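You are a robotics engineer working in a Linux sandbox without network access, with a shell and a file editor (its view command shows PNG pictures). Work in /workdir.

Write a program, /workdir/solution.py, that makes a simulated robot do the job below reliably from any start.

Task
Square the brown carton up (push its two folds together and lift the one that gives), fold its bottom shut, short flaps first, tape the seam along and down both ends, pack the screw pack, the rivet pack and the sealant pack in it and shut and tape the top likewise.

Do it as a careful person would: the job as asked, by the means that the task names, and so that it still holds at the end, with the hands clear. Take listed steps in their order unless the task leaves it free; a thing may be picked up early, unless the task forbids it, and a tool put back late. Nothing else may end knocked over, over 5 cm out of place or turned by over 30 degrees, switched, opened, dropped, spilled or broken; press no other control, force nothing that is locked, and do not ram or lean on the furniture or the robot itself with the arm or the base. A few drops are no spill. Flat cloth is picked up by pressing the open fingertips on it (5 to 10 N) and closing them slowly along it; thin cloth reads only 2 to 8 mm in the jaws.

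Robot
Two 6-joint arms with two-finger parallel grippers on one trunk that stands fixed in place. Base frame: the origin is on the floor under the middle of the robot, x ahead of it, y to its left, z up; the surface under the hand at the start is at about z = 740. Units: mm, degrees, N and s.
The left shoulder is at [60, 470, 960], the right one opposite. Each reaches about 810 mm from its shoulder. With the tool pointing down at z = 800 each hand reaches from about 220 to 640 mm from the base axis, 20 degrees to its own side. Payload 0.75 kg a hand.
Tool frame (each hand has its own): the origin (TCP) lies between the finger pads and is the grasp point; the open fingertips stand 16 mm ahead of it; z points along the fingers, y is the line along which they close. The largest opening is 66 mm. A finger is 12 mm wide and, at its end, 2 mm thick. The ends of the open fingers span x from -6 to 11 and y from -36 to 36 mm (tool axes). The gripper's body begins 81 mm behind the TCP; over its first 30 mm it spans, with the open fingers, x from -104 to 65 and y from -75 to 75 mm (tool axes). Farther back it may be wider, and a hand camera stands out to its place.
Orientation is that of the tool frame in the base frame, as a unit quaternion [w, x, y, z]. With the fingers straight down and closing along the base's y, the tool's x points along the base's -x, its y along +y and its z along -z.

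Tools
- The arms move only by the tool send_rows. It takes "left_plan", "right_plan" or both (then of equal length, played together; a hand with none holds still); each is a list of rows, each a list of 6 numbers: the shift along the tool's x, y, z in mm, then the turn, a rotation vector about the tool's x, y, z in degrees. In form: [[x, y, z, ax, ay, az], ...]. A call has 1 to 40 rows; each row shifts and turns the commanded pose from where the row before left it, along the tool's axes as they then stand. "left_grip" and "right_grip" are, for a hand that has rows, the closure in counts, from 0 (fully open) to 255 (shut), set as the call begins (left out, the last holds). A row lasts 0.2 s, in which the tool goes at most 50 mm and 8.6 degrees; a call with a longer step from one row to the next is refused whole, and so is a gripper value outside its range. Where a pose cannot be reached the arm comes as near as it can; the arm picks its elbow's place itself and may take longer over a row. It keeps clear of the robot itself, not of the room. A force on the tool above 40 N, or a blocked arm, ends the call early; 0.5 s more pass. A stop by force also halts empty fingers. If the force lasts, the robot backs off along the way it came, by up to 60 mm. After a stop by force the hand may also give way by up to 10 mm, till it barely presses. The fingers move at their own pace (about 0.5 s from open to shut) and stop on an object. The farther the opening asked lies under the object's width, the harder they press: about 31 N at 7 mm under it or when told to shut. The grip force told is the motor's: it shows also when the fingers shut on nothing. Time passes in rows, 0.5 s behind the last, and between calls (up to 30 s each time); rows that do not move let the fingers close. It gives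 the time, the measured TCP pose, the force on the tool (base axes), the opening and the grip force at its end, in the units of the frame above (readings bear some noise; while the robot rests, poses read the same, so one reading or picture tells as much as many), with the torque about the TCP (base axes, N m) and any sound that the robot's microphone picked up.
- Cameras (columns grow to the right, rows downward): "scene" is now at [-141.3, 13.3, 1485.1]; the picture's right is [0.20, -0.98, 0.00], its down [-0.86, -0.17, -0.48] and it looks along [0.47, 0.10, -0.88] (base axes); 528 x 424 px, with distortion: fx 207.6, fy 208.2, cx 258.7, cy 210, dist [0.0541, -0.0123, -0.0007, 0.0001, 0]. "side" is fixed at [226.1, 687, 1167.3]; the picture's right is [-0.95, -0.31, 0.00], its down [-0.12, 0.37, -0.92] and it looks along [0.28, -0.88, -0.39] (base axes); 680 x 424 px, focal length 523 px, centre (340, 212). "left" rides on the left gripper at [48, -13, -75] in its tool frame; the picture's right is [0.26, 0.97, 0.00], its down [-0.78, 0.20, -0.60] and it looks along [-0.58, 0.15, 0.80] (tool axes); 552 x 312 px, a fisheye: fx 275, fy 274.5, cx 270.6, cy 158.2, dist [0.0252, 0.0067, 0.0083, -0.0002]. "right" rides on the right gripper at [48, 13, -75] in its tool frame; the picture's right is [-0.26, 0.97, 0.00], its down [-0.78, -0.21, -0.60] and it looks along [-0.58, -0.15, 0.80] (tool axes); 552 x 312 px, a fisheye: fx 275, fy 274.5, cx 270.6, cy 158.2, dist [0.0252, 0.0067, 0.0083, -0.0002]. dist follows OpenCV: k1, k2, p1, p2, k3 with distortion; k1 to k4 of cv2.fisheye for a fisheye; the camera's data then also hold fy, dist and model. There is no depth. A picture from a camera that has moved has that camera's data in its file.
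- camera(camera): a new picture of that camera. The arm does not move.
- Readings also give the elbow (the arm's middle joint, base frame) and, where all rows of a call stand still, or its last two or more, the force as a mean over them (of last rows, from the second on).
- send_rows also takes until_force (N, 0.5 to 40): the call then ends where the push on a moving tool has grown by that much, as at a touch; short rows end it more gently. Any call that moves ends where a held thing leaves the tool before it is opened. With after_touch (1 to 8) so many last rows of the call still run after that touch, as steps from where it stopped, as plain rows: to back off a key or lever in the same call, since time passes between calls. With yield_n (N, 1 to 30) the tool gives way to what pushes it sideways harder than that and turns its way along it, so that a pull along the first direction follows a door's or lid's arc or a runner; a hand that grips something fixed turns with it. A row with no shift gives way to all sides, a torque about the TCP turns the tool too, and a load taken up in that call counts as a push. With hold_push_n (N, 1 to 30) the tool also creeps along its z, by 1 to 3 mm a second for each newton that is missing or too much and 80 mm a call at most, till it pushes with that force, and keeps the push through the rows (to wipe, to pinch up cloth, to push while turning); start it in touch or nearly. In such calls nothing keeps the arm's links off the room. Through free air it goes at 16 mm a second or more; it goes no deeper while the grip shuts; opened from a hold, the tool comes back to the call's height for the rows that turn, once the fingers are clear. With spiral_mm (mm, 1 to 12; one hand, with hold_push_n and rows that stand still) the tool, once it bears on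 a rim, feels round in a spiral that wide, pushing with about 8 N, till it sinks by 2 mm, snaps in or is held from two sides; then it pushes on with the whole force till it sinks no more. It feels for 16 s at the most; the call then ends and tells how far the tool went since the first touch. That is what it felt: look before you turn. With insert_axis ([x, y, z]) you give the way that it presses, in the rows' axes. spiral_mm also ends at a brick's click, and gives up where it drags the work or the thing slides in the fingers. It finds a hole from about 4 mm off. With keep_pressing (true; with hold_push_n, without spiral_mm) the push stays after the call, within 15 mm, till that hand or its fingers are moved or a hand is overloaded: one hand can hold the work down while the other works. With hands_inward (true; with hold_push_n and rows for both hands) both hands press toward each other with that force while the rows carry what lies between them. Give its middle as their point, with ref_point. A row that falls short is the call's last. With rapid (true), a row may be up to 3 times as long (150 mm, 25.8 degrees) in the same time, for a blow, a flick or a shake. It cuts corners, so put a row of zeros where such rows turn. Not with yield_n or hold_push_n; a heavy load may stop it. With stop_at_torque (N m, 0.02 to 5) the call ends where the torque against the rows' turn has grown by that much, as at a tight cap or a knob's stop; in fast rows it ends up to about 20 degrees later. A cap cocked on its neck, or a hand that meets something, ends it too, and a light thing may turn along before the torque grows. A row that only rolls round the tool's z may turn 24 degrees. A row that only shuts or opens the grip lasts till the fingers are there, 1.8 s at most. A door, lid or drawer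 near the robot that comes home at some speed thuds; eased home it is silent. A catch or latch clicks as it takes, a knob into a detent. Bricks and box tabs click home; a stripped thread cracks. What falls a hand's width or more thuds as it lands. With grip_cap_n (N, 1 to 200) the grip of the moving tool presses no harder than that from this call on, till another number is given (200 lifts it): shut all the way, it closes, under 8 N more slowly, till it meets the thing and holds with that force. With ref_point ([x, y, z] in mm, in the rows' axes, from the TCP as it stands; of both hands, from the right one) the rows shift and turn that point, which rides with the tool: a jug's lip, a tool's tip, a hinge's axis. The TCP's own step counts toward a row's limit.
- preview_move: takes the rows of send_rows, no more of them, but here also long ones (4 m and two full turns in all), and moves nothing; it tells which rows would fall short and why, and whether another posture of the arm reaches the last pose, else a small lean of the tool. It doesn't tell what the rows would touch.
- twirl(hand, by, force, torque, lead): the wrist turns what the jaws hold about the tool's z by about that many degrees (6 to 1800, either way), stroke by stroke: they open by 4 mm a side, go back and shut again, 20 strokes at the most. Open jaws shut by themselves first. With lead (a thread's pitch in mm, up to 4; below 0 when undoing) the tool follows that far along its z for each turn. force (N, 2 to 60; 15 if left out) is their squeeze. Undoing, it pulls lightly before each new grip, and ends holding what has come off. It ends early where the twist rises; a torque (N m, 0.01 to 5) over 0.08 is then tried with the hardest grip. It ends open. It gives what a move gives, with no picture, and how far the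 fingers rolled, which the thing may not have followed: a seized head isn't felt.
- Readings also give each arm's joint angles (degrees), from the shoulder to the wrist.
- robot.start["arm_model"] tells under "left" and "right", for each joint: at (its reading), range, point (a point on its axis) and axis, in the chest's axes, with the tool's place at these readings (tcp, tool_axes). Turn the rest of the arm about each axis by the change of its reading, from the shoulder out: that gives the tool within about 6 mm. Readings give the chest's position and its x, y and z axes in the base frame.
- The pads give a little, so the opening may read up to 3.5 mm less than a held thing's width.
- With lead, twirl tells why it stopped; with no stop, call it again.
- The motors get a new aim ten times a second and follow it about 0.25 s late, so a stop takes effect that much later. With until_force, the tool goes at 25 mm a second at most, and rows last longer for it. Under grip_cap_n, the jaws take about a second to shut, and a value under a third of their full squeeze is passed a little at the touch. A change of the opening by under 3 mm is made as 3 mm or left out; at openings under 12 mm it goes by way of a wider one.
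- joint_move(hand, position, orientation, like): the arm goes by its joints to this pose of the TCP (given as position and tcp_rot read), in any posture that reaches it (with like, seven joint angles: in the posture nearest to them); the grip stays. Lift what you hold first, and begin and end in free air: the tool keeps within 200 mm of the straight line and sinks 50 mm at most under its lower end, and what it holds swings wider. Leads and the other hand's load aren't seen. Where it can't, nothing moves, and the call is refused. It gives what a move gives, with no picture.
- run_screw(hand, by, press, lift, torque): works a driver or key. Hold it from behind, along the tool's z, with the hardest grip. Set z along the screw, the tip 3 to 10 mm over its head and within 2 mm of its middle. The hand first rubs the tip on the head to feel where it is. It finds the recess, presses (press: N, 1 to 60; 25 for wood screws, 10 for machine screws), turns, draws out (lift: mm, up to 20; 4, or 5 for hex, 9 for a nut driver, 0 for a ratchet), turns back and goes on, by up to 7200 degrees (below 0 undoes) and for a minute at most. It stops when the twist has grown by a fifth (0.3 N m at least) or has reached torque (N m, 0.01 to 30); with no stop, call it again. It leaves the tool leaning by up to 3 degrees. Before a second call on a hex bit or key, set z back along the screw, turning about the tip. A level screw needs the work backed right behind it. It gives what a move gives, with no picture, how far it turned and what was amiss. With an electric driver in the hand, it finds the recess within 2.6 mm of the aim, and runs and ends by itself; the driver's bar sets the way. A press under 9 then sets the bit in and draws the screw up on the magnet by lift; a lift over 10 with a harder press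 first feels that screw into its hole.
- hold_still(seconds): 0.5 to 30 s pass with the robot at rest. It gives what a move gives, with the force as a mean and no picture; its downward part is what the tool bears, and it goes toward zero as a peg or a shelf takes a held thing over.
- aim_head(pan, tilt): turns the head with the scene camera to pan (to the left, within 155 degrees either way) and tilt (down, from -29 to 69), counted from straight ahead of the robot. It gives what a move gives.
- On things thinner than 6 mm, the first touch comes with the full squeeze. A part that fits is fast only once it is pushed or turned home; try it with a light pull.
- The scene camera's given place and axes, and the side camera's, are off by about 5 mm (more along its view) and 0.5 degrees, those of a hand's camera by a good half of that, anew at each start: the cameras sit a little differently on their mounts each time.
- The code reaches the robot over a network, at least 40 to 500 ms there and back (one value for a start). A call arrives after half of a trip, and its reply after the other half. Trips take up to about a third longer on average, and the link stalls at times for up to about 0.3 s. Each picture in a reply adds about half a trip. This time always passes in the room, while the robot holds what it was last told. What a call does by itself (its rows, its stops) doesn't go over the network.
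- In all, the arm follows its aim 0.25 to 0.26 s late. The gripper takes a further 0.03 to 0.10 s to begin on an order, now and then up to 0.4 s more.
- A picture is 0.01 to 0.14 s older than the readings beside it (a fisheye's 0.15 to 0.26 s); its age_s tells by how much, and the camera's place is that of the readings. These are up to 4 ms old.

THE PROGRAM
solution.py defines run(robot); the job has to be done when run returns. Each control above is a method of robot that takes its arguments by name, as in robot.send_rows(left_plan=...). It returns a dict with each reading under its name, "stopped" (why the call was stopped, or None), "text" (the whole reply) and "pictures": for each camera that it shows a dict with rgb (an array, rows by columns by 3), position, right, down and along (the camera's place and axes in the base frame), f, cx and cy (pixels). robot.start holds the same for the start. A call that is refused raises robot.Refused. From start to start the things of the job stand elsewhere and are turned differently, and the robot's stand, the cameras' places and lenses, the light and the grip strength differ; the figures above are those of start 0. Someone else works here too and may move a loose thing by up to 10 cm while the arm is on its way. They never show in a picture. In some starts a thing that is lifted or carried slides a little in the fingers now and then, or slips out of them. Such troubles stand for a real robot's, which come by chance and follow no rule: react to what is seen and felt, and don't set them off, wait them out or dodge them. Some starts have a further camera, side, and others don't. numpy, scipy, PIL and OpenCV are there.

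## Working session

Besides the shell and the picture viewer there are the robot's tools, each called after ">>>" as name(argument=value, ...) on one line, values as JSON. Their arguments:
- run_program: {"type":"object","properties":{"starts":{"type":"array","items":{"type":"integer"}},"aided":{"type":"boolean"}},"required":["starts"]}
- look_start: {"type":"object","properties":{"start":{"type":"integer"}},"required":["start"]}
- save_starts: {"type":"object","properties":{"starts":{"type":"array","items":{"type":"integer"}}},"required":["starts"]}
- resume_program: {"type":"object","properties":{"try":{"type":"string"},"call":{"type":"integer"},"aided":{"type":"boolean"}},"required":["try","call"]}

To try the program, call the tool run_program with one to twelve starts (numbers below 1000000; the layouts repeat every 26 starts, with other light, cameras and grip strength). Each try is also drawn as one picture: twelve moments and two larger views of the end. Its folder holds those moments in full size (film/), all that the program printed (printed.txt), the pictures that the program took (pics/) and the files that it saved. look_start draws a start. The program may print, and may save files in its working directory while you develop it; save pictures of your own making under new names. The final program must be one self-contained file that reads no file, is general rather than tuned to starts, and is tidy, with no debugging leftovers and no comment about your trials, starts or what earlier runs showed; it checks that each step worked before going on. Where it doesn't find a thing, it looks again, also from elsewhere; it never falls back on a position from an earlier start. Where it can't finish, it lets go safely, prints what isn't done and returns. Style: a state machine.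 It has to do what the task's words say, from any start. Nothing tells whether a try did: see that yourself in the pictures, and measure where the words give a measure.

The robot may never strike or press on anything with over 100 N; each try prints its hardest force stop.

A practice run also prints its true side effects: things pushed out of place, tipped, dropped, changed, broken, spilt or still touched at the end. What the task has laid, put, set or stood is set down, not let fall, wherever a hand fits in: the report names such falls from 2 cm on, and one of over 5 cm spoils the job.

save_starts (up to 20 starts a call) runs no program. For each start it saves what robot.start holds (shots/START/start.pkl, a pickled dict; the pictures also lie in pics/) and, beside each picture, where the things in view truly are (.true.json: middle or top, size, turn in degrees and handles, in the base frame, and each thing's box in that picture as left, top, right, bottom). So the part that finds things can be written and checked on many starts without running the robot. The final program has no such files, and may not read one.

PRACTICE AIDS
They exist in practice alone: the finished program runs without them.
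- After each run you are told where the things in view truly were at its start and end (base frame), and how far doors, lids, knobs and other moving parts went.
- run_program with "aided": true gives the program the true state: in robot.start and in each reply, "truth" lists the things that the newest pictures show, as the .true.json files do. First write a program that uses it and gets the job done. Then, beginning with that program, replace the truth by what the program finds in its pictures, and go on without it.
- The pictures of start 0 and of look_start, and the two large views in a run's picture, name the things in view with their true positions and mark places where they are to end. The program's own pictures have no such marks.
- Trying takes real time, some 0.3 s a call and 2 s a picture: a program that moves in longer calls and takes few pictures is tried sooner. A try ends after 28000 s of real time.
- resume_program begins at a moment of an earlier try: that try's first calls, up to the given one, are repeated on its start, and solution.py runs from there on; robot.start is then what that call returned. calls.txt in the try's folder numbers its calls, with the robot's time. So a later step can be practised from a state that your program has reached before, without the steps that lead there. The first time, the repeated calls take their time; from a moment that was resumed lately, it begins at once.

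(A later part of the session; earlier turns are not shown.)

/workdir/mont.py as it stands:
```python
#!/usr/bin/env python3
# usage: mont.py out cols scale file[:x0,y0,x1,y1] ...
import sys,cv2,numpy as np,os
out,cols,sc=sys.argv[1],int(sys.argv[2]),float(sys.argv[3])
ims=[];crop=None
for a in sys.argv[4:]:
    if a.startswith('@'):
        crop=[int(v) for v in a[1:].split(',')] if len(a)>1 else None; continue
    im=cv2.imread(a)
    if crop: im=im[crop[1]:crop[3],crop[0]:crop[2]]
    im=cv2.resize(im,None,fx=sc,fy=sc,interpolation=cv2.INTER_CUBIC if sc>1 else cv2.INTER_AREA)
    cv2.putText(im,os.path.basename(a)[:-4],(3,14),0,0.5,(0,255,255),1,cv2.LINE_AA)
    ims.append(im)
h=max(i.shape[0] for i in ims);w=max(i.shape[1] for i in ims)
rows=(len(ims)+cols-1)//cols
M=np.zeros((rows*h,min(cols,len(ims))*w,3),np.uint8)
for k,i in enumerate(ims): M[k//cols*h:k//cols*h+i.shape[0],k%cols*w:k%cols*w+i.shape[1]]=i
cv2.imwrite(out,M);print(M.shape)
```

```bash
cd /workdir && cat src/base.py src/arms.py
```

```text
import numpy as np
import cv2
from scipy.optimize import least_squares
from scipy.spatial.transform import Rotation

X, Y, Z = np.eye(3)
HANDS = ("left", "right")


def vec(*a):
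    return np.array(a, float)


def unit(v):
    v = np.asarray(v, float)
    return v / np.linalg.norm(v)


def turn(axis, degrees):
    x, y, z = unit(axis)
    K = np.array([[0, -z, y], [z, 0, -x], [-y, x, 0]])
    return np.eye(3) + sind(degrees) * K + (1 - cosd(degrees)) * (K @ K)


def rotvec(R):
    return np.degrees(Rotation.from_matrix(R).as_rotvec())


def from_rotvec(w):
    return Rotation.from_rotvec(np.radians(w)).as_matrix()


def wrap(a, period=360.0):
    return (a + period / 2) % period - period / 2


def sind(a):
    return np.sin(np.radians(a))


def cosd(a):
    return np.cos(np.radians(a))


def heading(v):
    return np.degrees(np.arctan2(v[1], v[0]))


def axes(z, x=None, y=None):
    """Orientation with the given z axis and its x (or y) axis as near as can be to the one given."""
    z = unit(z)
    y = unit(np.cross(z, x)) if y is None else unit(np.asarray(y) - z * (z @ np.asarray(y)))
    return np.column_stack([np.cross(y, z), y, z])


class Pose:
    wrench = np.zeros(6)

    def __init__(self, p=(0, 0, 0), R=None):
        self.p = np.array(p, float)
        self.R = np.eye(3) if R is None else np.array(R, float)

    def __matmul__(self, other):
        if isinstance(other, Pose):
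            return Pose(self.p + self.R @ other.p, self.R @ other.R)
        return np.asarray(other, float) @ self.R.T + self.p

    def __add__(self, shift):
        return Pose(self.p + shift, self.R)

    def inv(self):
        return Pose(-self.R.T @ self.p, self.R.T)

    def toward(self, other, share):
        return Pose(self.p + share * (other.p - self.p), self.R @ from_rotvec(share * rotvec(self.R.T @ other.R)))

    def about(self, point, axis, degrees):
        T = turn(axis, degrees)
        return Pose(point + T @ (self.p - point), T @ self.R)

    def back(self, mm):
        return Pose(self.p - mm * self.R[:, 2], self.R)

    def pushing(self, force, point=None):
        """The same pose, with the tool exerting a further force there (at a point; by default at the TCP)."""
        pose, lever = Pose(self.p, self.R), (np.zeros(3) if point is None else point - self.p) / 1000
        pose.wrench = self.wrench + np.r_[force, np.cross(lever, force)]
        return pose


# ---------------------------------------------------------------- arm geometry

UPPER_ARM, UPPER_BEND, FOREARM, WRIST_TO_TCP = 305.9, 11.31, 300.0, 199.8
JOINT_LOW = vec(-175, -104, 2, -175, -105, -175)
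JOINT_HIGH = vec(175, 70, 178, 175, 126, 175)
SHOULDER = {"left": vec(60, 470, 960), "right": vec(60, -470, 960)}
MIRROR = {"left": vec(-1, 1, 1, -1, 1, -1), "right": np.ones(6)}


def arm_points(hand, q):
    """Elbow, wrist and tool pose for six joint angles."""
    q = q * MIRROR[hand]
    R = turn(Z, q[0]) @ turn(Y, q[1])
    elbow = SHOULDER[hand] + R @ turn(Y, UPPER_BEND) @ Z * UPPER_ARM
    R = R @ turn(Y, q[2])
    wrist = elbow + R[:, 2] * FOREARM
    R = R @ turn(Z, q[3]) @ turn(Y, q[4]) @ turn(Z, q[5])
    return elbow, wrist, Pose(wrist + R[:, 2] * WRIST_TO_TCP, R)


def joint_torques(hand, q, wrench):
    """Joint torques (N m) with which the tool exerts a force and a moment about its TCP."""
    elbow, wrist, tool = arm_points(hand, q)
    side, forearm = turn(Z, q[0] * MIRROR[hand][0]) @ Y, unit(wrist - elbow)
    lines = np.array([Z, side, side, forearm, turn(forearm, q[3] * MIRROR[hand][3]) @ side, tool.R[:, 2]])
    levers = (tool.p - np.array([SHOULDER[hand], SHOULDER[hand], elbow, wrist, wrist, wrist])) / 1000
    return MIRROR[hand] * (lines * (np.cross(levers, wrench[:3]) + wrench[3:])).sum(1)


def postures(hand, pose):
    """Both wrist postures that put the tool at a pose; none if it is out of reach."""
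    w = pose.p - pose.R[:, 2] * WRIST_TO_TCP - SHOULDER[hand]
    d = np.linalg.norm(w)
    if not 40 < d < UPPER_ARM + FOREARM:
        return []
    q1 = heading(w)
    at_shoulder = np.degrees(np.arccos((UPPER_ARM ** 2 + d * d - FOREARM ** 2) / (2 * UPPER_ARM * d)))
    at_elbow = np.degrees(np.arccos((d * d - UPPER_ARM ** 2 - FOREARM ** 2) / (2 * UPPER_ARM * FOREARM)))
    q2 = np.degrees(np.arctan2(np.hypot(w[0], w[1]), w[2])) - at_shoulder - UPPER_BEND
    q3 = at_elbow + UPPER_BEND
    M = (turn(Z, q1) @ turn(Y, q2 + q3)).T @ pose.R
    q5 = np.degrees(np.arccos(np.clip(M[2, 2], -1, 1)))
    q4, q6 = heading(M[:, 2]), heading((-M[2, 0], M[2, 1]))
    return [vec(q1, q2, q3, q4, q5, q6) * MIRROR[hand],
            vec(q1, q2, q3, wrap(q4 + 180), -q5, wrap(q6 + 180)) * MIRROR[hand]]
# ---------------------------------------------------------------- moving the arms

OPEN, SHUT = 66.0, 0.0
PARK = vec(0, -15, 85, 0, 95, 0)
FINGERTIP = vec(3, 0, 16)
STIFFNESS = vec(1.4, 4.2, 3.5, 1.15, 2.6, 0.5)      # N m for each degree that a joint gives way
FRICTION = vec(0.25, 0.9, 0.55, 0.25, 0.3, 0.5)     # degrees by which a joint trails its command
MOST_TRIM = vec(4, 2, 2, 3, 2, 3)


class Trouble(Exception):
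    """A step cannot be done as planned."""


def tip_at(point, R):
    """Tool pose that puts the middle between the fingertips at a point."""
    return Pose(np.asarray(point, float) - R @ FINGERTIP, R)


class Arms:
    """Moves the tools to true poses: the joints' zero errors, friction and give are made up for in the commands."""

    def __init__(self, robot):
        self.robot = robot
        self.zero, self.give, self.drift = ({h: np.zeros(6) for h in HANDS} for _ in range(3))
        self.friction = {h: FRICTION for h in HANDS}
        self.read(robot.start)
        self.command, self.goal, self.unsettled = dict(self.reading), {h: self.joints(h) for h in HANDS}, set(HANDS)

    def read(self, reply):
        self.reading = {h: Pose(reply[h + "_position"], Rotation.from_quat(np.roll(reply[h + "_tcp_rot"], -1)).as_matrix())
                        for h in HANDS}
        self.angles = {h: np.delete(np.array(reply[h + "_joint angles"], float), 2) for h in HANDS}
        self.force = {h: np.array(reply[h + "_contact_force"], float) for h in HANDS}
        self.width = {h: reply[h + "_gripper_width"] for h in HANDS}
        self.heard = " ".join(line for line in reply.get("text", "").splitlines() if "heard" in line)

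    def joints(self, hand):
        """The true joint angles."""
        q = self.angles[hand]
        options = postures(hand, self.reading[hand]) or [q]
        return min((q + wrap(o - q) for o in options), key=lambda o: np.abs(o - q).sum()) + self.zero[hand]

    def at(self, hand):
        return arm_points(hand, self.joints(hand))[2]

    def aim(self, hand):
        return arm_points(hand, self.goal[hand])[2]

    def solve(self, hand, pose, near, margin=2.0):
        """The joint angles within their ranges that reach a pose and are nearest to `near`; None if there are none."""
        options = [wrap(q - self.zero[hand]) for q in postures(hand, pose)]
        options = [q + self.zero[hand] for q in options if (q > JOINT_LOW + margin).all() and (q < JOINT_HIGH - margin).all()]
        return min(options, key=lambda q: np.abs(q - near).sum(), default=None)

    def leg(self, now, goals, step, swing):
        """Joint angles, row by row, that take the hands to their next waypoints together.

        A pose is approached along a straight line, a set of joint angles by turning the joints evenly."""
        count = 1
        while True:
            rows, worst = {}, 0.0
            for h, goal in goals.items():
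                rows[h], q = [], now[h]
                begin = before = arm_points(h, q)[2]
                for share in np.arange(1, count + 1) / count:
                    if isinstance(goal, Pose):
                        pose = begin.toward(goal, share)
                        after = self.solve(h, pose, q)
                        if after is None or count > 60 and np.abs(after - q).max() > 60:
                            raise Trouble(f"the {h} hand cannot get to {goal.p.round()}")
                    else:
                        after = now[h] + share * (goal - now[h])
                        pose = arm_points(h, after)[2]
                    worst = max(worst, np.linalg.norm(pose.p - before.p) / step, np.abs(after - q).max() / 15,
                                np.linalg.norm(rotvec(before.R.T @ pose.R)) / swing)
                    rows[h].append(after)
                    q, before = after, pose
            if worst <= 1.02:
                return rows
            count = int(np.ceil(count * worst))

    def plan(self, paths, step, swing, trim):
        """The poses to command, row by row, for the hands' waypoints; and the goal, give and drift at their end."""
        now, give, drift = ({h: state[h] for h in paths} for state in (self.goal, self.give, self.drift))
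        lines = {h: [self.command[h]] for h in paths}
        for k in range(max(map(len, paths.values()), default=0)):
            goals = {h: path[min(k, len(path) - 1)] for h, path in paths.items()}
            for h, rows in self.leg(now, goals, step, swing).items():
                wanted = joint_torques(h, rows[-1], getattr(goals[h], "wrench", Pose.wrench)) / STIFFNESS + trim.get(h, 0)
                for share, q in zip(np.arange(1, len(rows) + 1) / len(rows), rows):
                    now[h], drift[h] = q, np.clip(drift[h] + (q - now[h]), -1, 1)
                    q = q + give[h] + share * (wanted - give[h]) + drift[h] * self.friction[h] - self.zero[h]
                    q[2] = max(q[2], UPPER_BEND + 6)
                    lines[h].append(arm_points(h, np.clip(q, JOINT_LOW + 0.5, JOINT_HIGH - 0.5))[2])
                give[h] = wanted
        return lines, (now, give, drift)

    def move(self, step=35.0, swing=7.0, grip=None, wait=0, options=None, trim=None, **paths):
        """Sends the hands along their waypoints; `grip` gives openings in mm. False if the move was cut short."""
        lines, ends = self.plan({h: p if isinstance(p, list) else [p] for h, p in paths.items()}, step, swing, trim or {})
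        rows = {h: [] for h in {*paths, *(grip or {})}}
        for k in range(max(map(len, lines.values()), default=1) - 1):
            steps = {h: lines[h][k].inv() @ lines[h][k + 1] if h in lines else Pose() for h in rows}
            count = 1 + int(max(max(np.linalg.norm(s.p) / min(2 * step + 5, 49), np.linalg.norm(rotvec(s.R)) / 8.5) for s in steps.values()))
            for h, whole in steps.items():
                parts = [Pose().toward(whole, i / count).inv() @ Pose().toward(whole, (i + 1) / count) for i in range(count)]
                rows[h] += [[*part.p.tolist(), *rotvec(part.R).tolist()] for part in parts]
        rows = {h: r + [[0.0] * 6] * max(wait, not r) for h, r in rows.items()}
        arguments = {**(options or {}), **{h + "_grip": int(round(255 * (1 - w / OPEN))) for h, w in (grip or {}).items()}}
        heard = ""
        for first in range(0, max(map(len, rows.values())), 40):
            reply = self.robot.send_rows(**arguments, **{h + "_plan": r[first:first + 40] for h, r in rows.items()})
            self.read(reply)
            self.heard = heard = heard + self.heard
            if reply["stopped"] or "out of reach" in reply["text"]:
                for h in HANDS:
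                    if h in rows or h in str(reply["stopped"]):
                        self.command[h], self.goal[h], self.give[h] = self.reading[h], self.joints(h), np.zeros(6)
                self.unsettled = set(HANDS)
                return False
        for state, end in zip((self.goal, self.give, self.drift, self.command), (*ends, {h: line[-1] for h, line in lines.items()})):
            state.update(end)
        return True

    def steer(self, **paths):
        """Takes the hands through close waypoints, one call each: by what they have fallen short is added to the next command."""
        trim = {h: np.zeros(6) for h in paths}
        for k in range(max(map(len, paths.values()))):
            trim = {h: np.clip(t + self.goal[h] - self.joints(h), -MOST_TRIM, MOST_TRIM) for h, t in trim.items()}
            if not self.move(step=12, swing=5, trim=trim, **{h: path[min(k, len(path) - 1)] for h, path in paths.items()}):
                return False
        return True

    def settle(self, *hands):
        """In free air: comes up to the present aim from both sides, to learn the friction and what a stop has left in the command."""
        aims, errors = {h: self.goal[h] for h in hands if h in self.unsettled}, []
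        for side in (1, -1) if aims else ():
            self.move(step=20, swing=4, **{h: [q + side * vec(2, -3, 3, 3, 3, 3), q] for h, q in aims.items()})
            errors.append({h: self.joints(h) - q for h, q in aims.items()})
        for h, q in aims.items():
            commanded = q + self.drift[h] * self.friction[h] - self.zero[h]
            self.command[h] = arm_points(h, commanded + (errors[0][h] + errors[1][h]) / 2)[2]
            self.friction[h] = np.clip(self.friction[h] + 0.35 * self.drift[h] * (errors[0][h] - errors[1][h]), 0, 2 * FRICTION)
            self.unsettled.discard(h)
```

```bash
cd /workdir && cat solution.py exp/dev.py exp/geo.py dry.py last.sh
```

```text
import sys; sys.path.insert(0,'/workdir/exp')
from geo import *
def run(robot):
    j=begin(robot,('042',299)); a=j.arms; fake=robot.__class__.__name__=='Fake'
    H=j.H; d=-H.R[:,0]; PAD=vec(-43,-17.9,-2)
    grasp=lambda al:Pose(PAD,axes((sind(al),0,-cosd(al)),x=X)).back(9)
    def see(c='side'): j.robot.camera(camera=c); true_gun(j)
    G=on_bench(439,-569,13)+29*Z; T=G@grasp(0)
    Q=lambda x,y,h,t=40:H@tip_at((x,y,h),axes((sind(t),0,-cosd(t)),x=-X))
    a.move(right=T.back(6),left=Q(-95,0,40),step=20); a.steer(right=[T]); a.move(grip=dict(right=0),wait=3,left=[Q(-95,0,2),Q(-95,0,2).pushing(-14*Z)],step=8); see('scene')
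    a.move(right=T+260*Z,step=20); see('scene')
    out=unit(vec(340,-30,0)); S=Pose(SHOULDER['right']*(1,1,0)+440*out+(740+154+43)*Z,axes(-out,x=-Z))@Pose(-PAD)
    hang=lambda g,al:(g@grasp(al)).pushing(4.5*Z,g@(20,0,0))
    q=lambda T:a.solve('right',T,vec(0,0,100,0,0,0))
    a.move(right=q((S+90*Z)@grasp(48)),step=25,swing=6); see()
    a.move(right=[hang(S+10*Z,48),(S@grasp(48)).pushing(-5*Z)],step=10); see()
    a.move(right=[(S@grasp(al)).pushing(-5*Z) for al in (36,24,12,0)],swing=4); see()
    a.move(right=hang(S+140*Z,0)); see(); mark(j)
    def gun(x,z,lean,n=0,N=0,T=0):
        R=axes(np.cross(Z,d),x=-cosd(lean)*Z-sind(lean)*d); p=H@(x,0,z); g=Pose(p-R@ROLL0,R)
        F=H.R@(-N*vec(sind(n),0,cosd(n))+T*vec(-cosd(n),0,sind(n))); c=g@PAD
        twist=(np.cross(p-c,F)+np.cross(g@(20,0,0)-c,4.5*Z))@R[:,2]/1000*8
        return (g@grasp(0)).about(c,R[:,2],twist).pushing(4.5*Z,g@(20,0,0)).pushing(F,p)
    def go(*pts,step=6): a.move(right=[gun(*p) for p in pts],step=step,swing=4); see()
    edge=lambda s,n:(s*123.6+12.5*sind(n),12.5*cosd(n))
    go((170,-45,-8),step=25)
    go((136,-45,-8),(136,-45,-8,90,2),step=4)
    go((136,-45,-8,90,4))
    go((136,-35,-8,90,3,2),(136,-5,-8,90,3,2))
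    go(*[(*edge(1,n),-5,n,3,2) for n in (90,60,30,0)],(100,12.5,0,0,5,2))
    go((20,12.5,5,0,6,2)); tell(j); mark(j)
    go((20,12.5,5,0,9,0))
    a.move(left=[Q(-95,0,2),Q(-110,0,50),PARK])
    go((-115,12.5,45,0,8,2)); tell(j); mark(j)
    go(*[(*edge(-1,n),52,n,N,2) for n,N in ((0,6),(-30,4),(-60,2),(-90,1.5))]); tell(j)
    go((-130,-50,55,-90,1.5,2)); tell(j); mark(j)
    for L in (38,25,10): go((-130,-50,L,-90,1.5,1)); tell(j)
    go((-190,-30,10),(-190,60,0)); peek(j,'scene')
# loads the sources into one namespace
import sys, pickle, json, os, glob
ORDER=open('/workdir/src/ORDER').read().split()
for _n in ORDER: exec(compile(open(f'/workdir/src/{_n}.py').read(),f'/workdir/src/{_n}.py','exec'))
np.set_printoptions(precision=1,suppress=True,linewidth=200)
def log(*a):
    with open('log.txt','a') as f: print(*a,file=f)
def short(n): return ''.join('K' if w=='back' else w[0] for w in n.split())
class Proxy:
    """counts and logs the calls, keeps pictures with the calibrated state"""
    def __init__(s,robot): s.r=robot; s.start=robot.start; s.Refused=robot.Refused; s.n=0; s.job=None; s.seen={}; s.quiet=False; s.ex=[]; s.clock=0
    def __getattr__(s,name):
        def call(**kw):
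            r=getattr(s.r,name)(**kw); s.n+=1; j=s.job
            if name=='camera':
                c=kw['camera']; p=r['pictures'][c]; T=r.get('truth') or []
                T={t['name'].replace('brown carton ',''):t for t in (T['things'] if isinstance(T,dict) else T)}; s.seen.update(T)
                cv2.imwrite(f'p{s.n:03d}_{c}.png',np.asarray(p['rgb'])[:,:,::-1])
                pickle.dump(dict(pic=p,truth=T,cam=c,at={h:j.arms.at(h) for h in HANDS},q={h:j.arms.joints(h) for h in HANDS},w=j.arms.width,state=state(j)[0]),open(f'p{s.n:03d}_{c}.pkl','wb'))
            elif name=='send_rows':
                s.seen={}; s.clock=r['clock']
                s.ex+=[l.replace('the force on the tool ','').split('; the comm')[0].replace('approached as far as the arm can','').replace(' (1 is at the shoulder)','').replace('(the readings are from after the stop)','') for l in r['text'].split('\n') if not l.startswith(('clock','left_','right_','chest','head','left joints','right joints','stops so far'))]
            return r
        return call
def ints(v): return '['+' '.join(str(int(round(x))) for x in v)+']'
_move=Arms.move
def _logged(a,*p,**k):
    P=a.robot; P.ex=[]; ok=_move(a,*p,**k); o=f"#{P.n} t{P.clock:.0f}"
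    for h in HANDS:
        if h in k or h in (k.get('grip') or {}):
            T,G=a.at(h),a.aim(h); o+=f" {h[0].upper()}{ints(T.p)} e{ints(T.p-G.p)} a{np.linalg.norm(rotvec(G.R.T@T.R)):.0f} F{ints(a.force[h])} w{a.width[h]:.0f}"
            if ok: open('joints2.txt','a').write(json.dumps([h,P.n,a.goal[h].tolist(),a.joints(h).tolist(),a.give[h].tolist(),a.drift[h].tolist(),a.force[h].tolist()])+'\n')
    if any(P.ex) or not P.quiet: log(o,*P.ex)
    return ok
Arms.move=_logged
def state(j): return {k:v for k,v in j.__dict__.items() if k not in('robot','arms')},{k:v for k,v in j.arms.__dict__.items() if k in('zero','command','angles','goal','give','drift','unsettled','friction')}
def begin(robot,resume=None):
    P=Proxy(robot); j=Job(P); P.job=j
    if resume:
        P.n,(a,b)=pickle.load(open(glob.glob(f'/workdir/runs/{resume[0]}*/ck_{resume[1]}.pkl')[0],'rb')); j.__dict__.update(a); j.arms.__dict__.update(b)
        if 'goal' not in b:
            for h in HANDS: j.arms.goal[h]=min(postures(h,b['command'][h]),key=lambda q:np.abs(q-b.get('angles',j.arms.angles)[h]).sum())+b['zero'][h]
    return j
def mark(j,name=''):
    j.arms.read(j.robot.hold_still(seconds=0.5)); pickle.dump((j.robot.n,state(j)),open(f'ck_{j.robot.n}.pkl','wb')); log('== checkpoint',j.robot.n,name)
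def peek(j,*cams):
    for c in cams: j.robot.camera(camera=c)
    tell(j)
def tell(j):
    o=f'   truth@{j.robot.n}:'
    for n,t in sorted(j.robot.seen.items()):
        if 'now' in t and (abs(t['now'])>2.5 and short(n)!='Kw'): o+=f" {short(n)}={t['now']:.0f}"
        elif n in('brown carton','red tape gun'): o+=f" [{n.split()[-1]} {' '.join(str(int(x)) for x in t['centre'])} y{t['yaw']:.0f} t{t['tilt']:.0f}]"
    log(o)
def load(f):
    d=pickle.load(open(f,'rb')); v=View(d['pic']); c=d['cam']; s=d['state']
    if c=='scene': v.pose=nudge(v.pose,s['scene_error'])
    elif c!='side': v.pose=d['at'][c]@s['mount'][c]
    return v,d
def aim_cam(j,hand,eye,at,nod=8,near=None):
    best=None
    for roll in range(0,360,10):
        T=Pose(eye,axes(vec(*at)-eye,x=turn(Z,roll)@X))@MOUNT[hand].inv(); T=T.about(vec(*eye),T.R[:,1],-nod)
        q=j.arms.solve(hand,T,PARK,margin=8)
        if q is None or q[4]<15: continue
        c=np.abs(q-PARK).sum()-T.p[2]
        if best is None or c<best[0]: best=(c,q)
    return best[1]
def true_box(j,cam='scene'):
    "frame of the standing carton from the truth: centre on the bench, x along the seam to the right; and the wall angle"
    peek(j,cam); S=j.robot.seen; f=vec(*S['brown carton']['centre'])-3*X; yaw=S['brown carton']['yaw']
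    th=next((S[k]['now'] for k in('left wall','right wall') if k in S),90)
    return on_bench(*f[:2],yaw)@Pose((0,86.8,0)),th
# offline geometry: hand and carton models, clearances, drawing
import sys; sys.path.insert(0,'/workdir/exp')
from dev import *
import itertools
def hexa(a,b):
    "two rectangles (z,x0,x1,y0,y1)"
    return np.array([(x,y,r[0]) for r in (a,b) for x in r[1:3] for y in r[3:5]],float)
def boxp(P,h): return P@(np.array([(x,y,z) for z in(-1,1) for x in(-1,1) for y in(-1,1)])*vec(*h))
EDGES=[(i,k) for i in range(8) for k in range(i) if bin(i^k).count('1')==1]
def hand_parts(hand,w):
    P={}; g=w/2
    for s,n in((1,'+'),(-1,'-')):
        r=[(16,-2,10,s*g,s*(g+2)),(-21,-14,17,s*(g+3.7),s*(g+15.5)),(-72,-24,26,s*(g+8),s*(g+34))]
        P['tip'+n]=hexa(r[0],r[1]); P['fing'+n]=hexa(r[1],r[2])
    P['rail']=hexa((-77,-30,30,-62,62),(-98,-32,32,-62,62))
    P['motor']=hexa((-98,-36,20,-22,22),(-135,-36,20,-22,22))
    P['d405']=boxp(Pose((-87.4,0,-115),turn(Y,25)),(21,21,13))
    P['arm405']=hexa((-112,-70,-36,-15,15),(-140,-80,-36,-15,15))
    P['eye']=boxp(MOUNT[hand]@Pose((0,0,-10)),(12,12,10))
    P['wrist']=hexa((-135,-25,25,-28,28),(-215,-25,25,-28,28))
    return P
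def cloud(c,n=5):
    t=np.linspace(0,1,n); W=np.array([[(a if i&4 else 1-a)*(b if i&2 else 1-b)*(d if i&1 else 1-d) for i in range(8)] for a in t for b in t for d in t]); return W@c
def carton_parts(B,th=90,**fl):
    "B: centre of tube; x along long wall, y to the top flaps, z front->back wall. fl: lb rb fb Kb lt rt ft Kt flap angles"
    e=vec(cosd(th),0,sind(th)); n=vec(sind(th),0,-cosd(th)); P={}
    for k,c,al,out,L,piv in(('f',-85*e,X,-Z,120,50.4),('K',85*e,X,Z,120,50.4),('l',-120*X,e,-n,85,46.8),('r',120*X,e,n,85,46.8)):
        W=Pose(c+1.8*out,np.column_stack([np.cross(Y,out),Y,out])); P[k+'w']=(B@W,vec(L,piv,1.8))
        for s,m in((-1,'b'),(1,'t')):
            P[k+m]=(B@W@Pose((0,s*piv,0),turn(X,-s*fl.get(k+m,0)))@Pose((0,s*43,0)),vec(L-3,43,1.8))
    return P
def sdf(pts,box):
    d=np.abs(box[0].inv()@pts)-box[1]; return np.linalg.norm(np.maximum(d,0),axis=1)+np.minimum(d.max(1),0)
def clear(hand,T,w,parts,lim=12,skip=()):
    o=[]
    for n,c in hand_parts(hand,w).items():
        if n.rstrip('+-') in skip: continue
        p=T@cloud(c,7); d,k=min([(sdf(p,b).min(),k) for k,b in parts.items()]+[(p[:,2].min()-740,'bench'),(sdf(p,(Pose((-300,0,800)),vec(500,900,33))).min(),'table')])
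        if d<lim: o.append(f'{n}/{k}:{d:.0f}')
    return ' '.join(o)
def wire(img,v,c,col,k=1):
    for i,m in EDGES:
        P=c[i]+np.linspace(0,1,8)[:,None]*(c[m]-c[i]); ok=((P-v.pose.p)@v.pose.R[:,2])>5
        if ok.sum()>1: cv2.polylines(img,[((v.project(P[ok])+.5)*k*16-8).astype(np.int32)],False,col,1,cv2.LINE_AA,4)
def big(v,k,gamma=1): return cv2.resize((255*(v.rgb[:,:,::-1]/255.)**gamma).astype(np.uint8),None,fx=k,fy=k,interpolation=cv2.INTER_CUBIC)
def rect(v,P,x0,x1,y0,y1,k=4,grid=10):
    x,y=np.meshgrid(np.arange(x0,x1,1/k),np.arange(y1,y0,-1/k)); px=v.project(P@np.stack([x,y,0*x],-1)).astype(np.float32)
    im=cv2.remap(np.ascontiguousarray(v.rgb[:,:,::-1]),px[...,0],px[...,1],cv2.INTER_CUBIC)
    for gx in range(int(np.ceil(x0/grid))*grid,x1,grid):
        for gy in range(int(np.ceil(y0/grid))*grid,y1,grid): cv2.circle(im,(int((gx-x0)*k),int((y1-gy)*k)),1,(0,255,0) if gx%50 or gy%50 else (255,0,255),-1)
        if gx%(2*grid)==0: cv2.putText(im,str(gx),(int((gx-x0)*k)-10,12),0,.4,(0,255,255))
    for gy in range(int(np.ceil(y0/grid/2))*2*grid,y1,2*grid): cv2.putText(im,str(gy),(0,int((y1-gy)*k)+4),0,.4,(0,255,255))
    return im
from scipy.spatial import ConvexHull
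def gap(A,B,n=6):
    "least distance between two dicts of convex corner sets (approx)"
    best=(1e9,'')
    for a,ca in A.items():
        p=cloud(ca,n) if len(ca)==8 else ca
        for b,cb in B.items():
            if np.linalg.norm(ca.mean(0)-cb.mean(0))>260: continue
            E=ConvexHull(cb).equations; best=min(best,((p@E[:,:3].T+E[:,3]).max(1).min().round(),a+'/'+b))
    return best
def placed(hand,T,w): return {k:T@c for k,c in hand_parts(hand,w).items()}
ROLL0=vec(141.5,-51,0)
def true_gun(j,say=True):
    "gun pose (origin: truth centre) from the truth, assuming little turn about the tool's x"
    t=j.robot.seen['red tape gun']; T=j.arms.at('right'); c=vec(*t['centre'])-3*X; h=vec(*t['handles'][0])-3*X
    s=np.sign((T.inv()@c)[0]+1e-9) if not hasattr(j,'eye') else j.eye
    def R(x): return T.R@turn(Z,x[1])@turn(X,x[2])@axes((sind(x[0]),0,-cosd(x[0])),y=-s*Y).T
    x=least_squares(lambda x:np.r_[R(x)@vec(-93.6,-17.9,0)-(h-c),np.degrees(np.arccos(R(x)[2,2]))-t['tilt'],x[2]*.3,x[1]*.03],[40,0,0]).x
    G=Pose(c,R(x))
    if say:
        o=f'      gun al,z,x {x.round()} tcp {(G.inv()@T.p).round()}'
        if hasattr(j,'H'): g=j.H.inv()@G; o+=f' roller {(g@ROLL0).round()} lean {np.degrees(np.arctan2(g.R[0,0],-g.R[2,0])):.0f} axis {(g.R[[0,2],2]*57).round()}'
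        log(o)
    return G
#!/usr/bin/env python3
# kinematic dry run of solution.py: prints the joint angles after each move with -v
import sys,os,runpy; sys.path.insert(0,'/workdir/exp'); os.makedirs('/tmp/dry',exist_ok=True); os.chdir('/tmp/dry'); open('log.txt','w')
import dev; from dev import *
class Fake:
    Refused=KeyError
    def __init__(s):
        s.start=pickle.load(open('/workdir/shots/75/start.pkl' if os.path.exists('/workdir/shots/75') else '/workdir/shots/23/start.pkl','rb')); s.a=Arms(s); s.t=0
    def reply(s,**k):
        r=dict(s.start,text='',stopped=None,clock=s.t)
        for h in HANDS:
            c=s.a.command[h]; q=s.a.angles[h]
            r.update({h+'_position':c.p,h+'_tcp_rot':np.roll(Rotation.from_matrix(c.R).as_quat(),1),h+'_joint angles':np.insert(q,2,0),h+'_gripper_width':s.a.width[h]})
        return r
    def send_rows(s,**k):
        o=''
        for h in HANDS:
            if h+'_grip' in k: s.a.width[h]=66*(1-k[h+'_grip']/255)
            Q=[]
            for row in k.get(h+'_plan',[]):
                s.a.command[h]=nudge(s.a.command[h],row); s.a.reading[h]=s.a.command[h]; s.a.angles[h]=s.a.joints(h); Q.append(s.a.angles[h])
            if Q: Q=np.array(Q); n=len(Q); o+=f' {h[0]} {s.a.command[h].p.round()} {Q[-1].round()} |J5|>{np.abs(Q[:,4]).min():.0f}'
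        s.t+=n*.2+.7
        if '-v' in sys.argv: print(f't{s.t:.0f}',' '.join(o.replace('.','').split()))
        return s.reply()
    def camera(s,camera):
        r=s.reply(); r['pictures']=dict(r['pictures']); r['pictures'].setdefault(camera,r['pictures']['scene']); r['truth']=s.truth; return r
    def __getattr__(s,n): return s.reply
F=Fake(); b=dev.begin
def begin(robot,resume=None):
    F.truth=[]
    if resume: F.truth=[t for f in sorted(glob.glob(f'/workdir/runs/{resume[0]}*/p[0-9]*.pkl')) if int(f.split('/p')[-1][:3])<=resume[1] for t in pickle.load(open(f,'rb'))['truth'].values()]
    j=b(robot,resume); F.a.command=dict(j.arms.command); F.a.angles=dict(j.arms.angles)
    F.a.reading=dict(F.a.command)
    for h in HANDS: F.a.angles[h]=F.a.joints(h)
    j.arms.read(F.reply()); return j
dev.begin=begin
runpy.run_path('/workdir/solution.py')['run'](F); print('dry ok, time',round(F.t))
#!/bin/bash
# show the log of the newest run and make a montage of its pictures: last.sh cols scale [glob]
cd $(ls -d /workdir/runs/*/ | sort | tail -1); pwd; cut -c1-${W:-230} log.txt
python3 -c "import cv2,numpy;cv2.imwrite(\"/workdir/v/a.png\",numpy.zeros((8,8,3),numpy.uint8))"; [ -n "$1" ] && /workdir/mont.py /workdir/v/a.png $1 $2 $4 ${3:-p[0-9]*.png}
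```

```bash
cd /workdir && cat src/view.py src/calib.py src/job.py
```

```text
# ---------------------------------------------------------------- cameras

class View:
    """A picture with the camera that took it."""

    def __init__(self, picture):
        self.rgb = np.asarray(picture["rgb"], np.uint8)
        R = np.column_stack([picture["right"], picture["down"], picture["along"]])
        self.pose = Pose(picture["position"], Rotation.from_matrix(R).as_matrix())
        self.focal = vec(picture["f"], picture.get("fy", picture["f"]))
        self.centre = vec(picture["cx"], picture["cy"])
        self.fisheye = picture.get("model") == "fisheye"
        self.dist = np.array(list(picture.get("dist", [])) + [0.0] * 5)[:5]
        self.smooth = cv2.GaussianBlur(self.rgb.astype(np.float32), (0, 0), 0.7) + 4
        logs = np.log(self.smooth)
        self.red, self.yellow = logs[..., 0] - logs[..., 1], logs[..., 1] - logs[..., 2]
        self.brown, self.off_brown = 0.55 * self.red + 0.83 * self.yellow, 0.83 * self.red - 0.55 * self.yellow
        self.light = self.smooth.max(2) / np.float32(np.percentile(self.smooth, 85))
        self.card = (ramp(self.brown, 0.21, 0.29) * ramp(self.brown, 0.66, 0.58) * ramp(np.abs(self.off_brown), 0.08, 0.05)
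                     * ramp(self.light, 0.15, 0.25))
        self.dark = cv2.morphologyEx(((self.light < 0.55) & (self.brown < 0.25)).astype(np.float32), cv2.MORPH_OPEN,
                                     np.ones((5, 5)))

    def project(self, points):
        c = (np.asarray(points, float) - self.pose.p) @ self.pose.R
        k = self.dist
        if self.fisheye:
            r = np.maximum(np.hypot(c[..., 0], c[..., 1]), 1e-9)
            t = np.arctan2(r, c[..., 2])
            s = t * (1 + k[0] * t ** 2 + k[1] * t ** 4 + k[2] * t ** 6 + k[3] * t ** 8) / r
            return c[..., :2] * s[..., None] * self.focal + self.centre
        depth = np.maximum(c[..., 2], 1e-3)
        x, y = c[..., 0] / depth, c[..., 1] / depth
        r2 = np.minimum(x * x + y * y, 4.0)
        s = 1 + k[0] * r2 + k[1] * r2 ** 2 + k[4] * r2 ** 3
        u = x * s + 2 * k[2] * x * y + k[3] * (r2 + 2 * x * x)
        v = y * s + k[2] * (r2 + 2 * y * y) + 2 * k[3] * x * y
        return np.stack([u, v], -1) * self.focal + self.centre

    def rays(self, pixels):
        pixels = np.asarray(pixels, float)
        K = np.array([[self.focal[0], 0, self.centre[0]], [0, self.focal[1], self.centre[1]], [0, 0, 1]])
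        flat = pixels.reshape(-1, 1, 2)
        n = cv2.fisheye.undistortPoints(flat, K, self.dist[:4]) if self.fisheye else cv2.undistortPoints(flat, K, self.dist)
        d = np.concatenate([n.reshape(-1, 2), np.ones((len(flat), 1))], 1) @ self.pose.R.T
        return (d / np.linalg.norm(d, axis=1, keepdims=True)).reshape(pixels.shape[:-1] + (3,))

    def at_height(self, pixels, z):
        d = self.rays(pixels)
        return self.pose.p + d * ((z - self.pose.p[2]) / d[..., 2])[..., None]

    def ground_map(self, image, pose, half, cell):
        """An image of this view laid out on the x-y plane of a pose: rows along x, columns along y."""
        x, y = np.meshgrid(*(np.arange(-h, h + cell / 2, cell) for h in half), indexing="ij")
        return sample(image, self.project(pose @ np.stack([x, y, 0 * x], -1)))


def sample(image, pixels, outside=0):
    pixels = np.asarray(pixels, np.float32)
    grid = pixels if pixels.ndim == 3 else pixels[None]
    values = cv2.remap(image, grid[..., 0], grid[..., 1], cv2.INTER_LINEAR, borderValue=outside)
    return values if pixels.ndim == 3 else values[0]


def ramp(value, zero, one):
    return np.clip((value - zero) / (one - zero), 0, 1)
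# ---------------------------------------------------------------- fitting outlines to pictures

BENCH = 740.0
MOUNT = {"left": Pose((48.2, -12.9, -74.4), from_rotvec((-31.13, -23.98, 72.42))),
         "right": Pose((48.2, 12.9, -74.4), from_rotvec((-25.68, -33.38, 100.82)))}


def on_bench(x, y, yaw):
    return Pose((x, y, BENCH), turn(Z, yaw))


def nudge(pose, change):
    return pose @ Pose(change[:3], from_rotvec(change[3:6]))


class Outline:
    """Points on straight edges, each with the edge's direction and the side on which the outside lies."""

    def __init__(self, edges):
        rows = [(vec(*a) + f * (vec(*b) - a), unit(vec(*b) - a), out)
                for a, b, out, count in edges for f in (np.arange(count) + 0.5) / count]
        self.points, self.along, self.out = np.array(rows, float).transpose(1, 0, 2)

    def in_view(self, view, pose):
        pixels = view.project(pose @ self.points)
        along = view.project(pose @ (self.points + self.along)) - pixels
        normals = np.stack([-along[:, 1], along[:, 0]], 1) / (np.linalg.norm(along, axis=1, keepdims=True) + 1e-9)
        out = view.project(pose @ (self.points + self.out)) - pixels
        return pixels, normals * np.sign((out * normals).sum(1))[:, None]


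class Scan:
    """Looks for an edge along short lines that cross the expected one."""

    def __init__(self, pixels, normals, reach):
        self.pixels, self.normals, self.reach = pixels, normals, reach
        self.steps = np.arange(-reach, reach + 0.1, 0.5)

    def __call__(self, image, offset, outside=0):
        return sample(image, self.pixels[:, None] + (self.steps + offset)[None, :, None] * self.normals[:, None], outside)

    def border(self, mask, depth):
        """How much like the mask's border each place is."""
        return np.mean([self(mask, -d) - self(mask, d) for d in np.arange(0.5, depth)], 0)

    def contrast(self, view):
        return np.sqrt(np.linalg.norm(self(view.smooth, 1) - self(view.smooth, -1), axis=2) / 60)

    def best(self, score, least):
        """The lines that have an edge, its pixel on each, and their normals."""
        j = (score * np.exp(-0.5 * (self.steps / (1.5 * self.reach)) ** 2)).argmax(1)
        i = np.flatnonzero((score[np.arange(len(j)), j] > least) & (j > 0) & (j < len(self.steps) - 1))
        a, b, c = (score[i, j[i] + k] for k in (-1, 0, 1))
        along = self.steps[j[i]] + 0.5 * np.clip(0.5 * (a - c) / np.minimum(a - 2 * b + c, -1e-6), -1, 1)
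        return i, self.pixels[i] + along[:, None] * self.normals[i], self.normals[i]


def flat_outline(slots):
    """Edges of the flat carton's upper layer, from the middle of the wall that lies underneath."""
    edges = []
    for s in (-1, 1):
        edges += [((-116.7, 50 * s, 7.4), (-116.7, 132.5 * s, 7.4), -X, 8), ((-116.7, 132.5 * s, 7.4), (47, 132.5 * s, 13.1), s * Y, 14),
                  ((52.8, 136.3 * s, 13.3), (287, 136.3 * s, 13.3), s * Y, 20), ((287, 52 * s, 13.3), (287, 136.3 * s, 13.3), X, 8)]
        if slots:
            edges += [((47, 52 * s, 13.1), (47, 132 * s, 13.1), X, 8), ((52.8, 52 * s, 13.3), (52.8, 132 * s, 13.3), -X, 8)]
    return Outline(edges)


FLAT_RIM, FLAT_TOP, FLAT_MIDDLE = flat_outline(False), flat_outline(True), vec(85, 0, 12)
FINGERS = Outline([edge for s in (-1, 1) for edge in (((-3.5, 34 * s, 12), (-14, 36.7 * s, -20), -X, 8),
                                                      ((10.5, 38 * s, 8), (17.3, 48.5 * s, -22.3), X, 8))])


def match_flat(view, pose, reach):
    """Points of the flat carton's outline with the pixels and normals of the edges found near them."""
    outline = FLAT_RIM if reach > 6 else FLAT_TOP
    scan = Scan(*outline.in_view(view, pose), reach)
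    if reach > 6:
        score = scan.border(view.card, 8)
    else:
        score = scan.contrast(view) * (scan(view.card, -2) > 0.6) * (scan(view.light, -2) > 0.85 * scan(view.light, -7))
    i, pixels, normals = scan.best(score * (scan(view.dark, 4, 1) < 0.5), 0.45)
    return outline.points[i], pixels, normals


def misses(view, pose, matches):
    points, pixels, normals = matches
    return ((view.project(pose @ points) - pixels) * normals).sum(1)


def search_flat(view):
    """The flat carton's pose on the bench from one picture of the whole bench, or None."""
    best = (0.55, None)
    for yaw in range(-180, 0, 3):
        frame = on_bench(450, -200, yaw) + 12 * Z
        card = view.ground_map(view.card, frame, (800, 800), 8)
        score = 2.1 * cv2.blur(card, (33, 51)) - 1.5 * cv2.blur(card, (39, 57))
        i, j = np.unravel_index(score.argmax(), score.shape)
        if score[i, j] > best[0]:
            best = (score[i, j], frame @ Pose((8 * i - 800, 8 * j - 800, 0)))
    if best[1] is None:
        return None

    def slot_darkness(pose):
        strips = [view.ground_map(view.light, pose @ Pose((50, y, 13)), (16, 35), 2).mean(1) for y in (-92, 92)]
        return sum(np.median(strip) - strip.min() for strip in strips)

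    return max((refine_flat(view, best[1] @ Pose(R=turn(Z, half)) @ Pose(-FLAT_MIDDLE)) for half in (0, 180)), key=slot_darkness)


def refine_flat(view, pose):
    start = vec(*pose.p[:2], heading(pose.R[:, 0]))
    x = start
    for reach in (8, 4, 2.5):
        matches = match_flat(view, on_bench(*x), reach)
        x = least_squares(lambda x: np.r_[misses(view, on_bench(*x), matches) * 5 / reach, (x - start) / 30], x, loss="cauchy").x
    return on_bench(*x)


class Calibration:
    """Finds the joints' zero errors and the cameras' seats from pictures of the flat carton and of the fingers."""

    ARM_SPREAD = vec(1.8, 0.9, 0.9, 4, 2.5, 4, 3, 3, 5, 0.35, 0.35, 0.35)
    SPREAD = np.r_[ARM_SPREAD, ARM_SPREAD, 5, 5, 8, 0.5, 0.5, 0.5, 40, 40, 5]

    def __init__(self, scene, flat):
        self.scene, self.scene_pose, self.first_flat = scene, scene.pose, flat
        self.shots = []
        self.x = np.zeros(len(self.SPREAD))
        self.apply(self.x)

    def apply(self, x):
        x = x * self.SPREAD
        self.zero = {h: x[12 * k:12 * k + 6] for k, h in enumerate(HANDS)}
        self.mount = {h: nudge(MOUNT[h], x[12 * k + 6:]) for k, h in enumerate(HANDS)}
        self.scene_error = x[24:30]
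        self.scene.pose = nudge(self.scene_pose, self.scene_error)
        self.flat = self.first_flat @ Pose((x[30], x[31], 0), turn(Z, x[32]))
        self.tools = [arm_points(hand, q + self.zero[hand])[2] for hand, q, _, _, _ in self.shots]
        for tool, (hand, _, view, _, _) in zip(self.tools, self.shots):
            view.pose = tool @ self.mount[hand]

    def add(self, hand, q, view):
        """Takes in a hand camera's picture at read joint angles q, if the carton can be made out in it."""
        view.pose = MOUNT[hand]
        scan = Scan(*FINGERS.in_view(view, Pose()), 26)
        i, pixels, normals = scan.best(scan.border(view.light, 2) * (scan(view.dark, -4) > 0.5) * (scan(view.dark, -8) > 0.5)
                                       * (scan(view.dark, 5) + scan(view.dark, 14) < 0.5), 0.15)
        fingers = FINGERS.points[i], pixels, normals
        told, change = arm_points(hand, q + self.zero[hand])[2] @ self.mount[hand], np.zeros(6)
        for reach in (45, 25, 15, 8, 5, 3, 2.5):
            view.pose = nudge(told, change)
            matches = match_flat(view, self.flat, reach)

            def residuals(c):
                view.pose = nudge(told, c)
                return np.r_[misses(view, self.flat, matches) * 5 / reach, c[:3] / 15, c[3:] / 5]

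            change = least_squares(residuals, change, loss="cauchy").x
        view.pose = nudge(told, change)
        good = np.abs(misses(view, self.flat, matches)) < 1.0
        if good.sum() >= 70:
            self.shots.append((hand, q, view, tuple(m[good] for m in matches), fingers))

    def residuals(self, x):
        self.apply(x)
        parts = [x, misses(self.scene, self.flat, self.scene_matches)]
        for tool, (_, _, view, carton, fingers) in zip(self.tools, self.shots):
            parts += [misses(view, self.flat, carton) / 3, misses(view, tool, fingers) / 3]
        return np.concatenate(parts)

    def solve(self):
        """Fits all pictures together and drops those that disagree with the others."""
        while True:
            self.apply(self.x)
            self.scene_matches = match_flat(self.scene, refine_flat(self.scene, self.flat), 2.5)
            for loss in ("soft_l1", "cauchy"):
                self.x = least_squares(self.residuals, self.x, loss=loss, max_nfev=12).x
            self.apply(self.x)
            errors = [np.abs(misses(view, self.flat, carton)).mean() for _, _, view, carton, _ in self.shots]
            if max(errors, default=0) < 1.6:
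                return errors
            del self.shots[int(np.argmax(errors))]
# ---------------------------------------------------------------- the job

def in_clear_view(pixels):
    """Which pixels of a hand camera's picture lie beside the fingers."""
    u, v = pixels[..., 0], pixels[..., 1]
    return (np.abs(u - 275) < 265) & (v > 8) & (v < 304) & ((v < 80) | (np.abs(u - 272) < 60 + 0.2 * v))


class Job:
    def __init__(self, robot):
        self.robot = robot
        self.arms = Arms(robot)
        self.mount, self.scene_error = dict(MOUNT), np.zeros(6)
        self.flat = None

    def look(self, camera):
        view = View(self.robot.camera(camera=camera)["pictures"][camera])
        view.pose = nudge(view.pose, self.scene_error) if camera == "scene" else self.arms.at(camera) @ self.mount[camera]
        return view

    def park(self, *hands):
        self.arms.move(step=42, **{h: PARK for h in hands})
        self.arms.settle(*hands)

    def survey(self):
        self.robot.aim_head(pan=-20, tilt=50)
        self.park(*HANDS)
        self.flat = search_flat(self.look("scene"))
        return self.calibrate

    def viewpoints(self, hand):
        """Joint angles from which a hand's camera sees the flat carton, each as unlike the ones before as can be."""
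        view, middle = View(self.robot.start["pictures"][hand]), self.flat @ FLAT_MIDDLE
        found, random = [], np.random.default_rng(0)
        for *eye, roll, nod in random.uniform((220, -560, 1020, 0, 4), (520, 160, 1180, 360, 18), (1500, 5)):
            tool = Pose(eye, axes(middle - eye, x=turn(Z, roll) @ X)) @ MOUNT[hand].inv()
            tool = tool.about(vec(*eye), tool.R[:, 1], -nod)
            q = self.arms.solve(hand, tool, PARK, margin=12)
            if q is None or q[4] < 25 or abs(q[3]) > 70 or abs(q[5]) > 120 or tool.p[0] > 520:
                continue
            view.pose = tool @ MOUNT[hand]
            seen = in_clear_view(view.project(self.flat @ FLAT_TOP.points)).mean()
            found.append((np.linalg.norm(middle - eye) / 600 - seen, q))
        found, chosen = [q for _, q in sorted(found, key=lambda f: f[0])[:60]], []
        while found and len(chosen) < 9:
            chosen.append(max(found, key=lambda q: min((np.abs((q - c) * (2, 1, 1, 1, 1, 0.5)).sum() for c in chosen), default=0)))
        return sorted(chosen[:6], key=lambda q: q[5]) + chosen[6:]

    def calibrate(self):
        fit = Calibration(self.look("scene"), self.flat)
        for hand in HANDS:
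            for q in self.viewpoints(hand):
                self.arms.move(step=45, **{hand: q})
                fit.add(hand, self.arms.joints(hand), self.look(hand))
                if sum(shot[0] == hand for shot in fit.shots) == 6:
                    break
            self.park(hand)
        log(np.array(fit.solve()), fit.zero, fit.flat.p)
        self.arms.zero, self.mount, self.scene_error, self.flat = fit.zero, fit.mount, fit.scene_error, fit.flat
```

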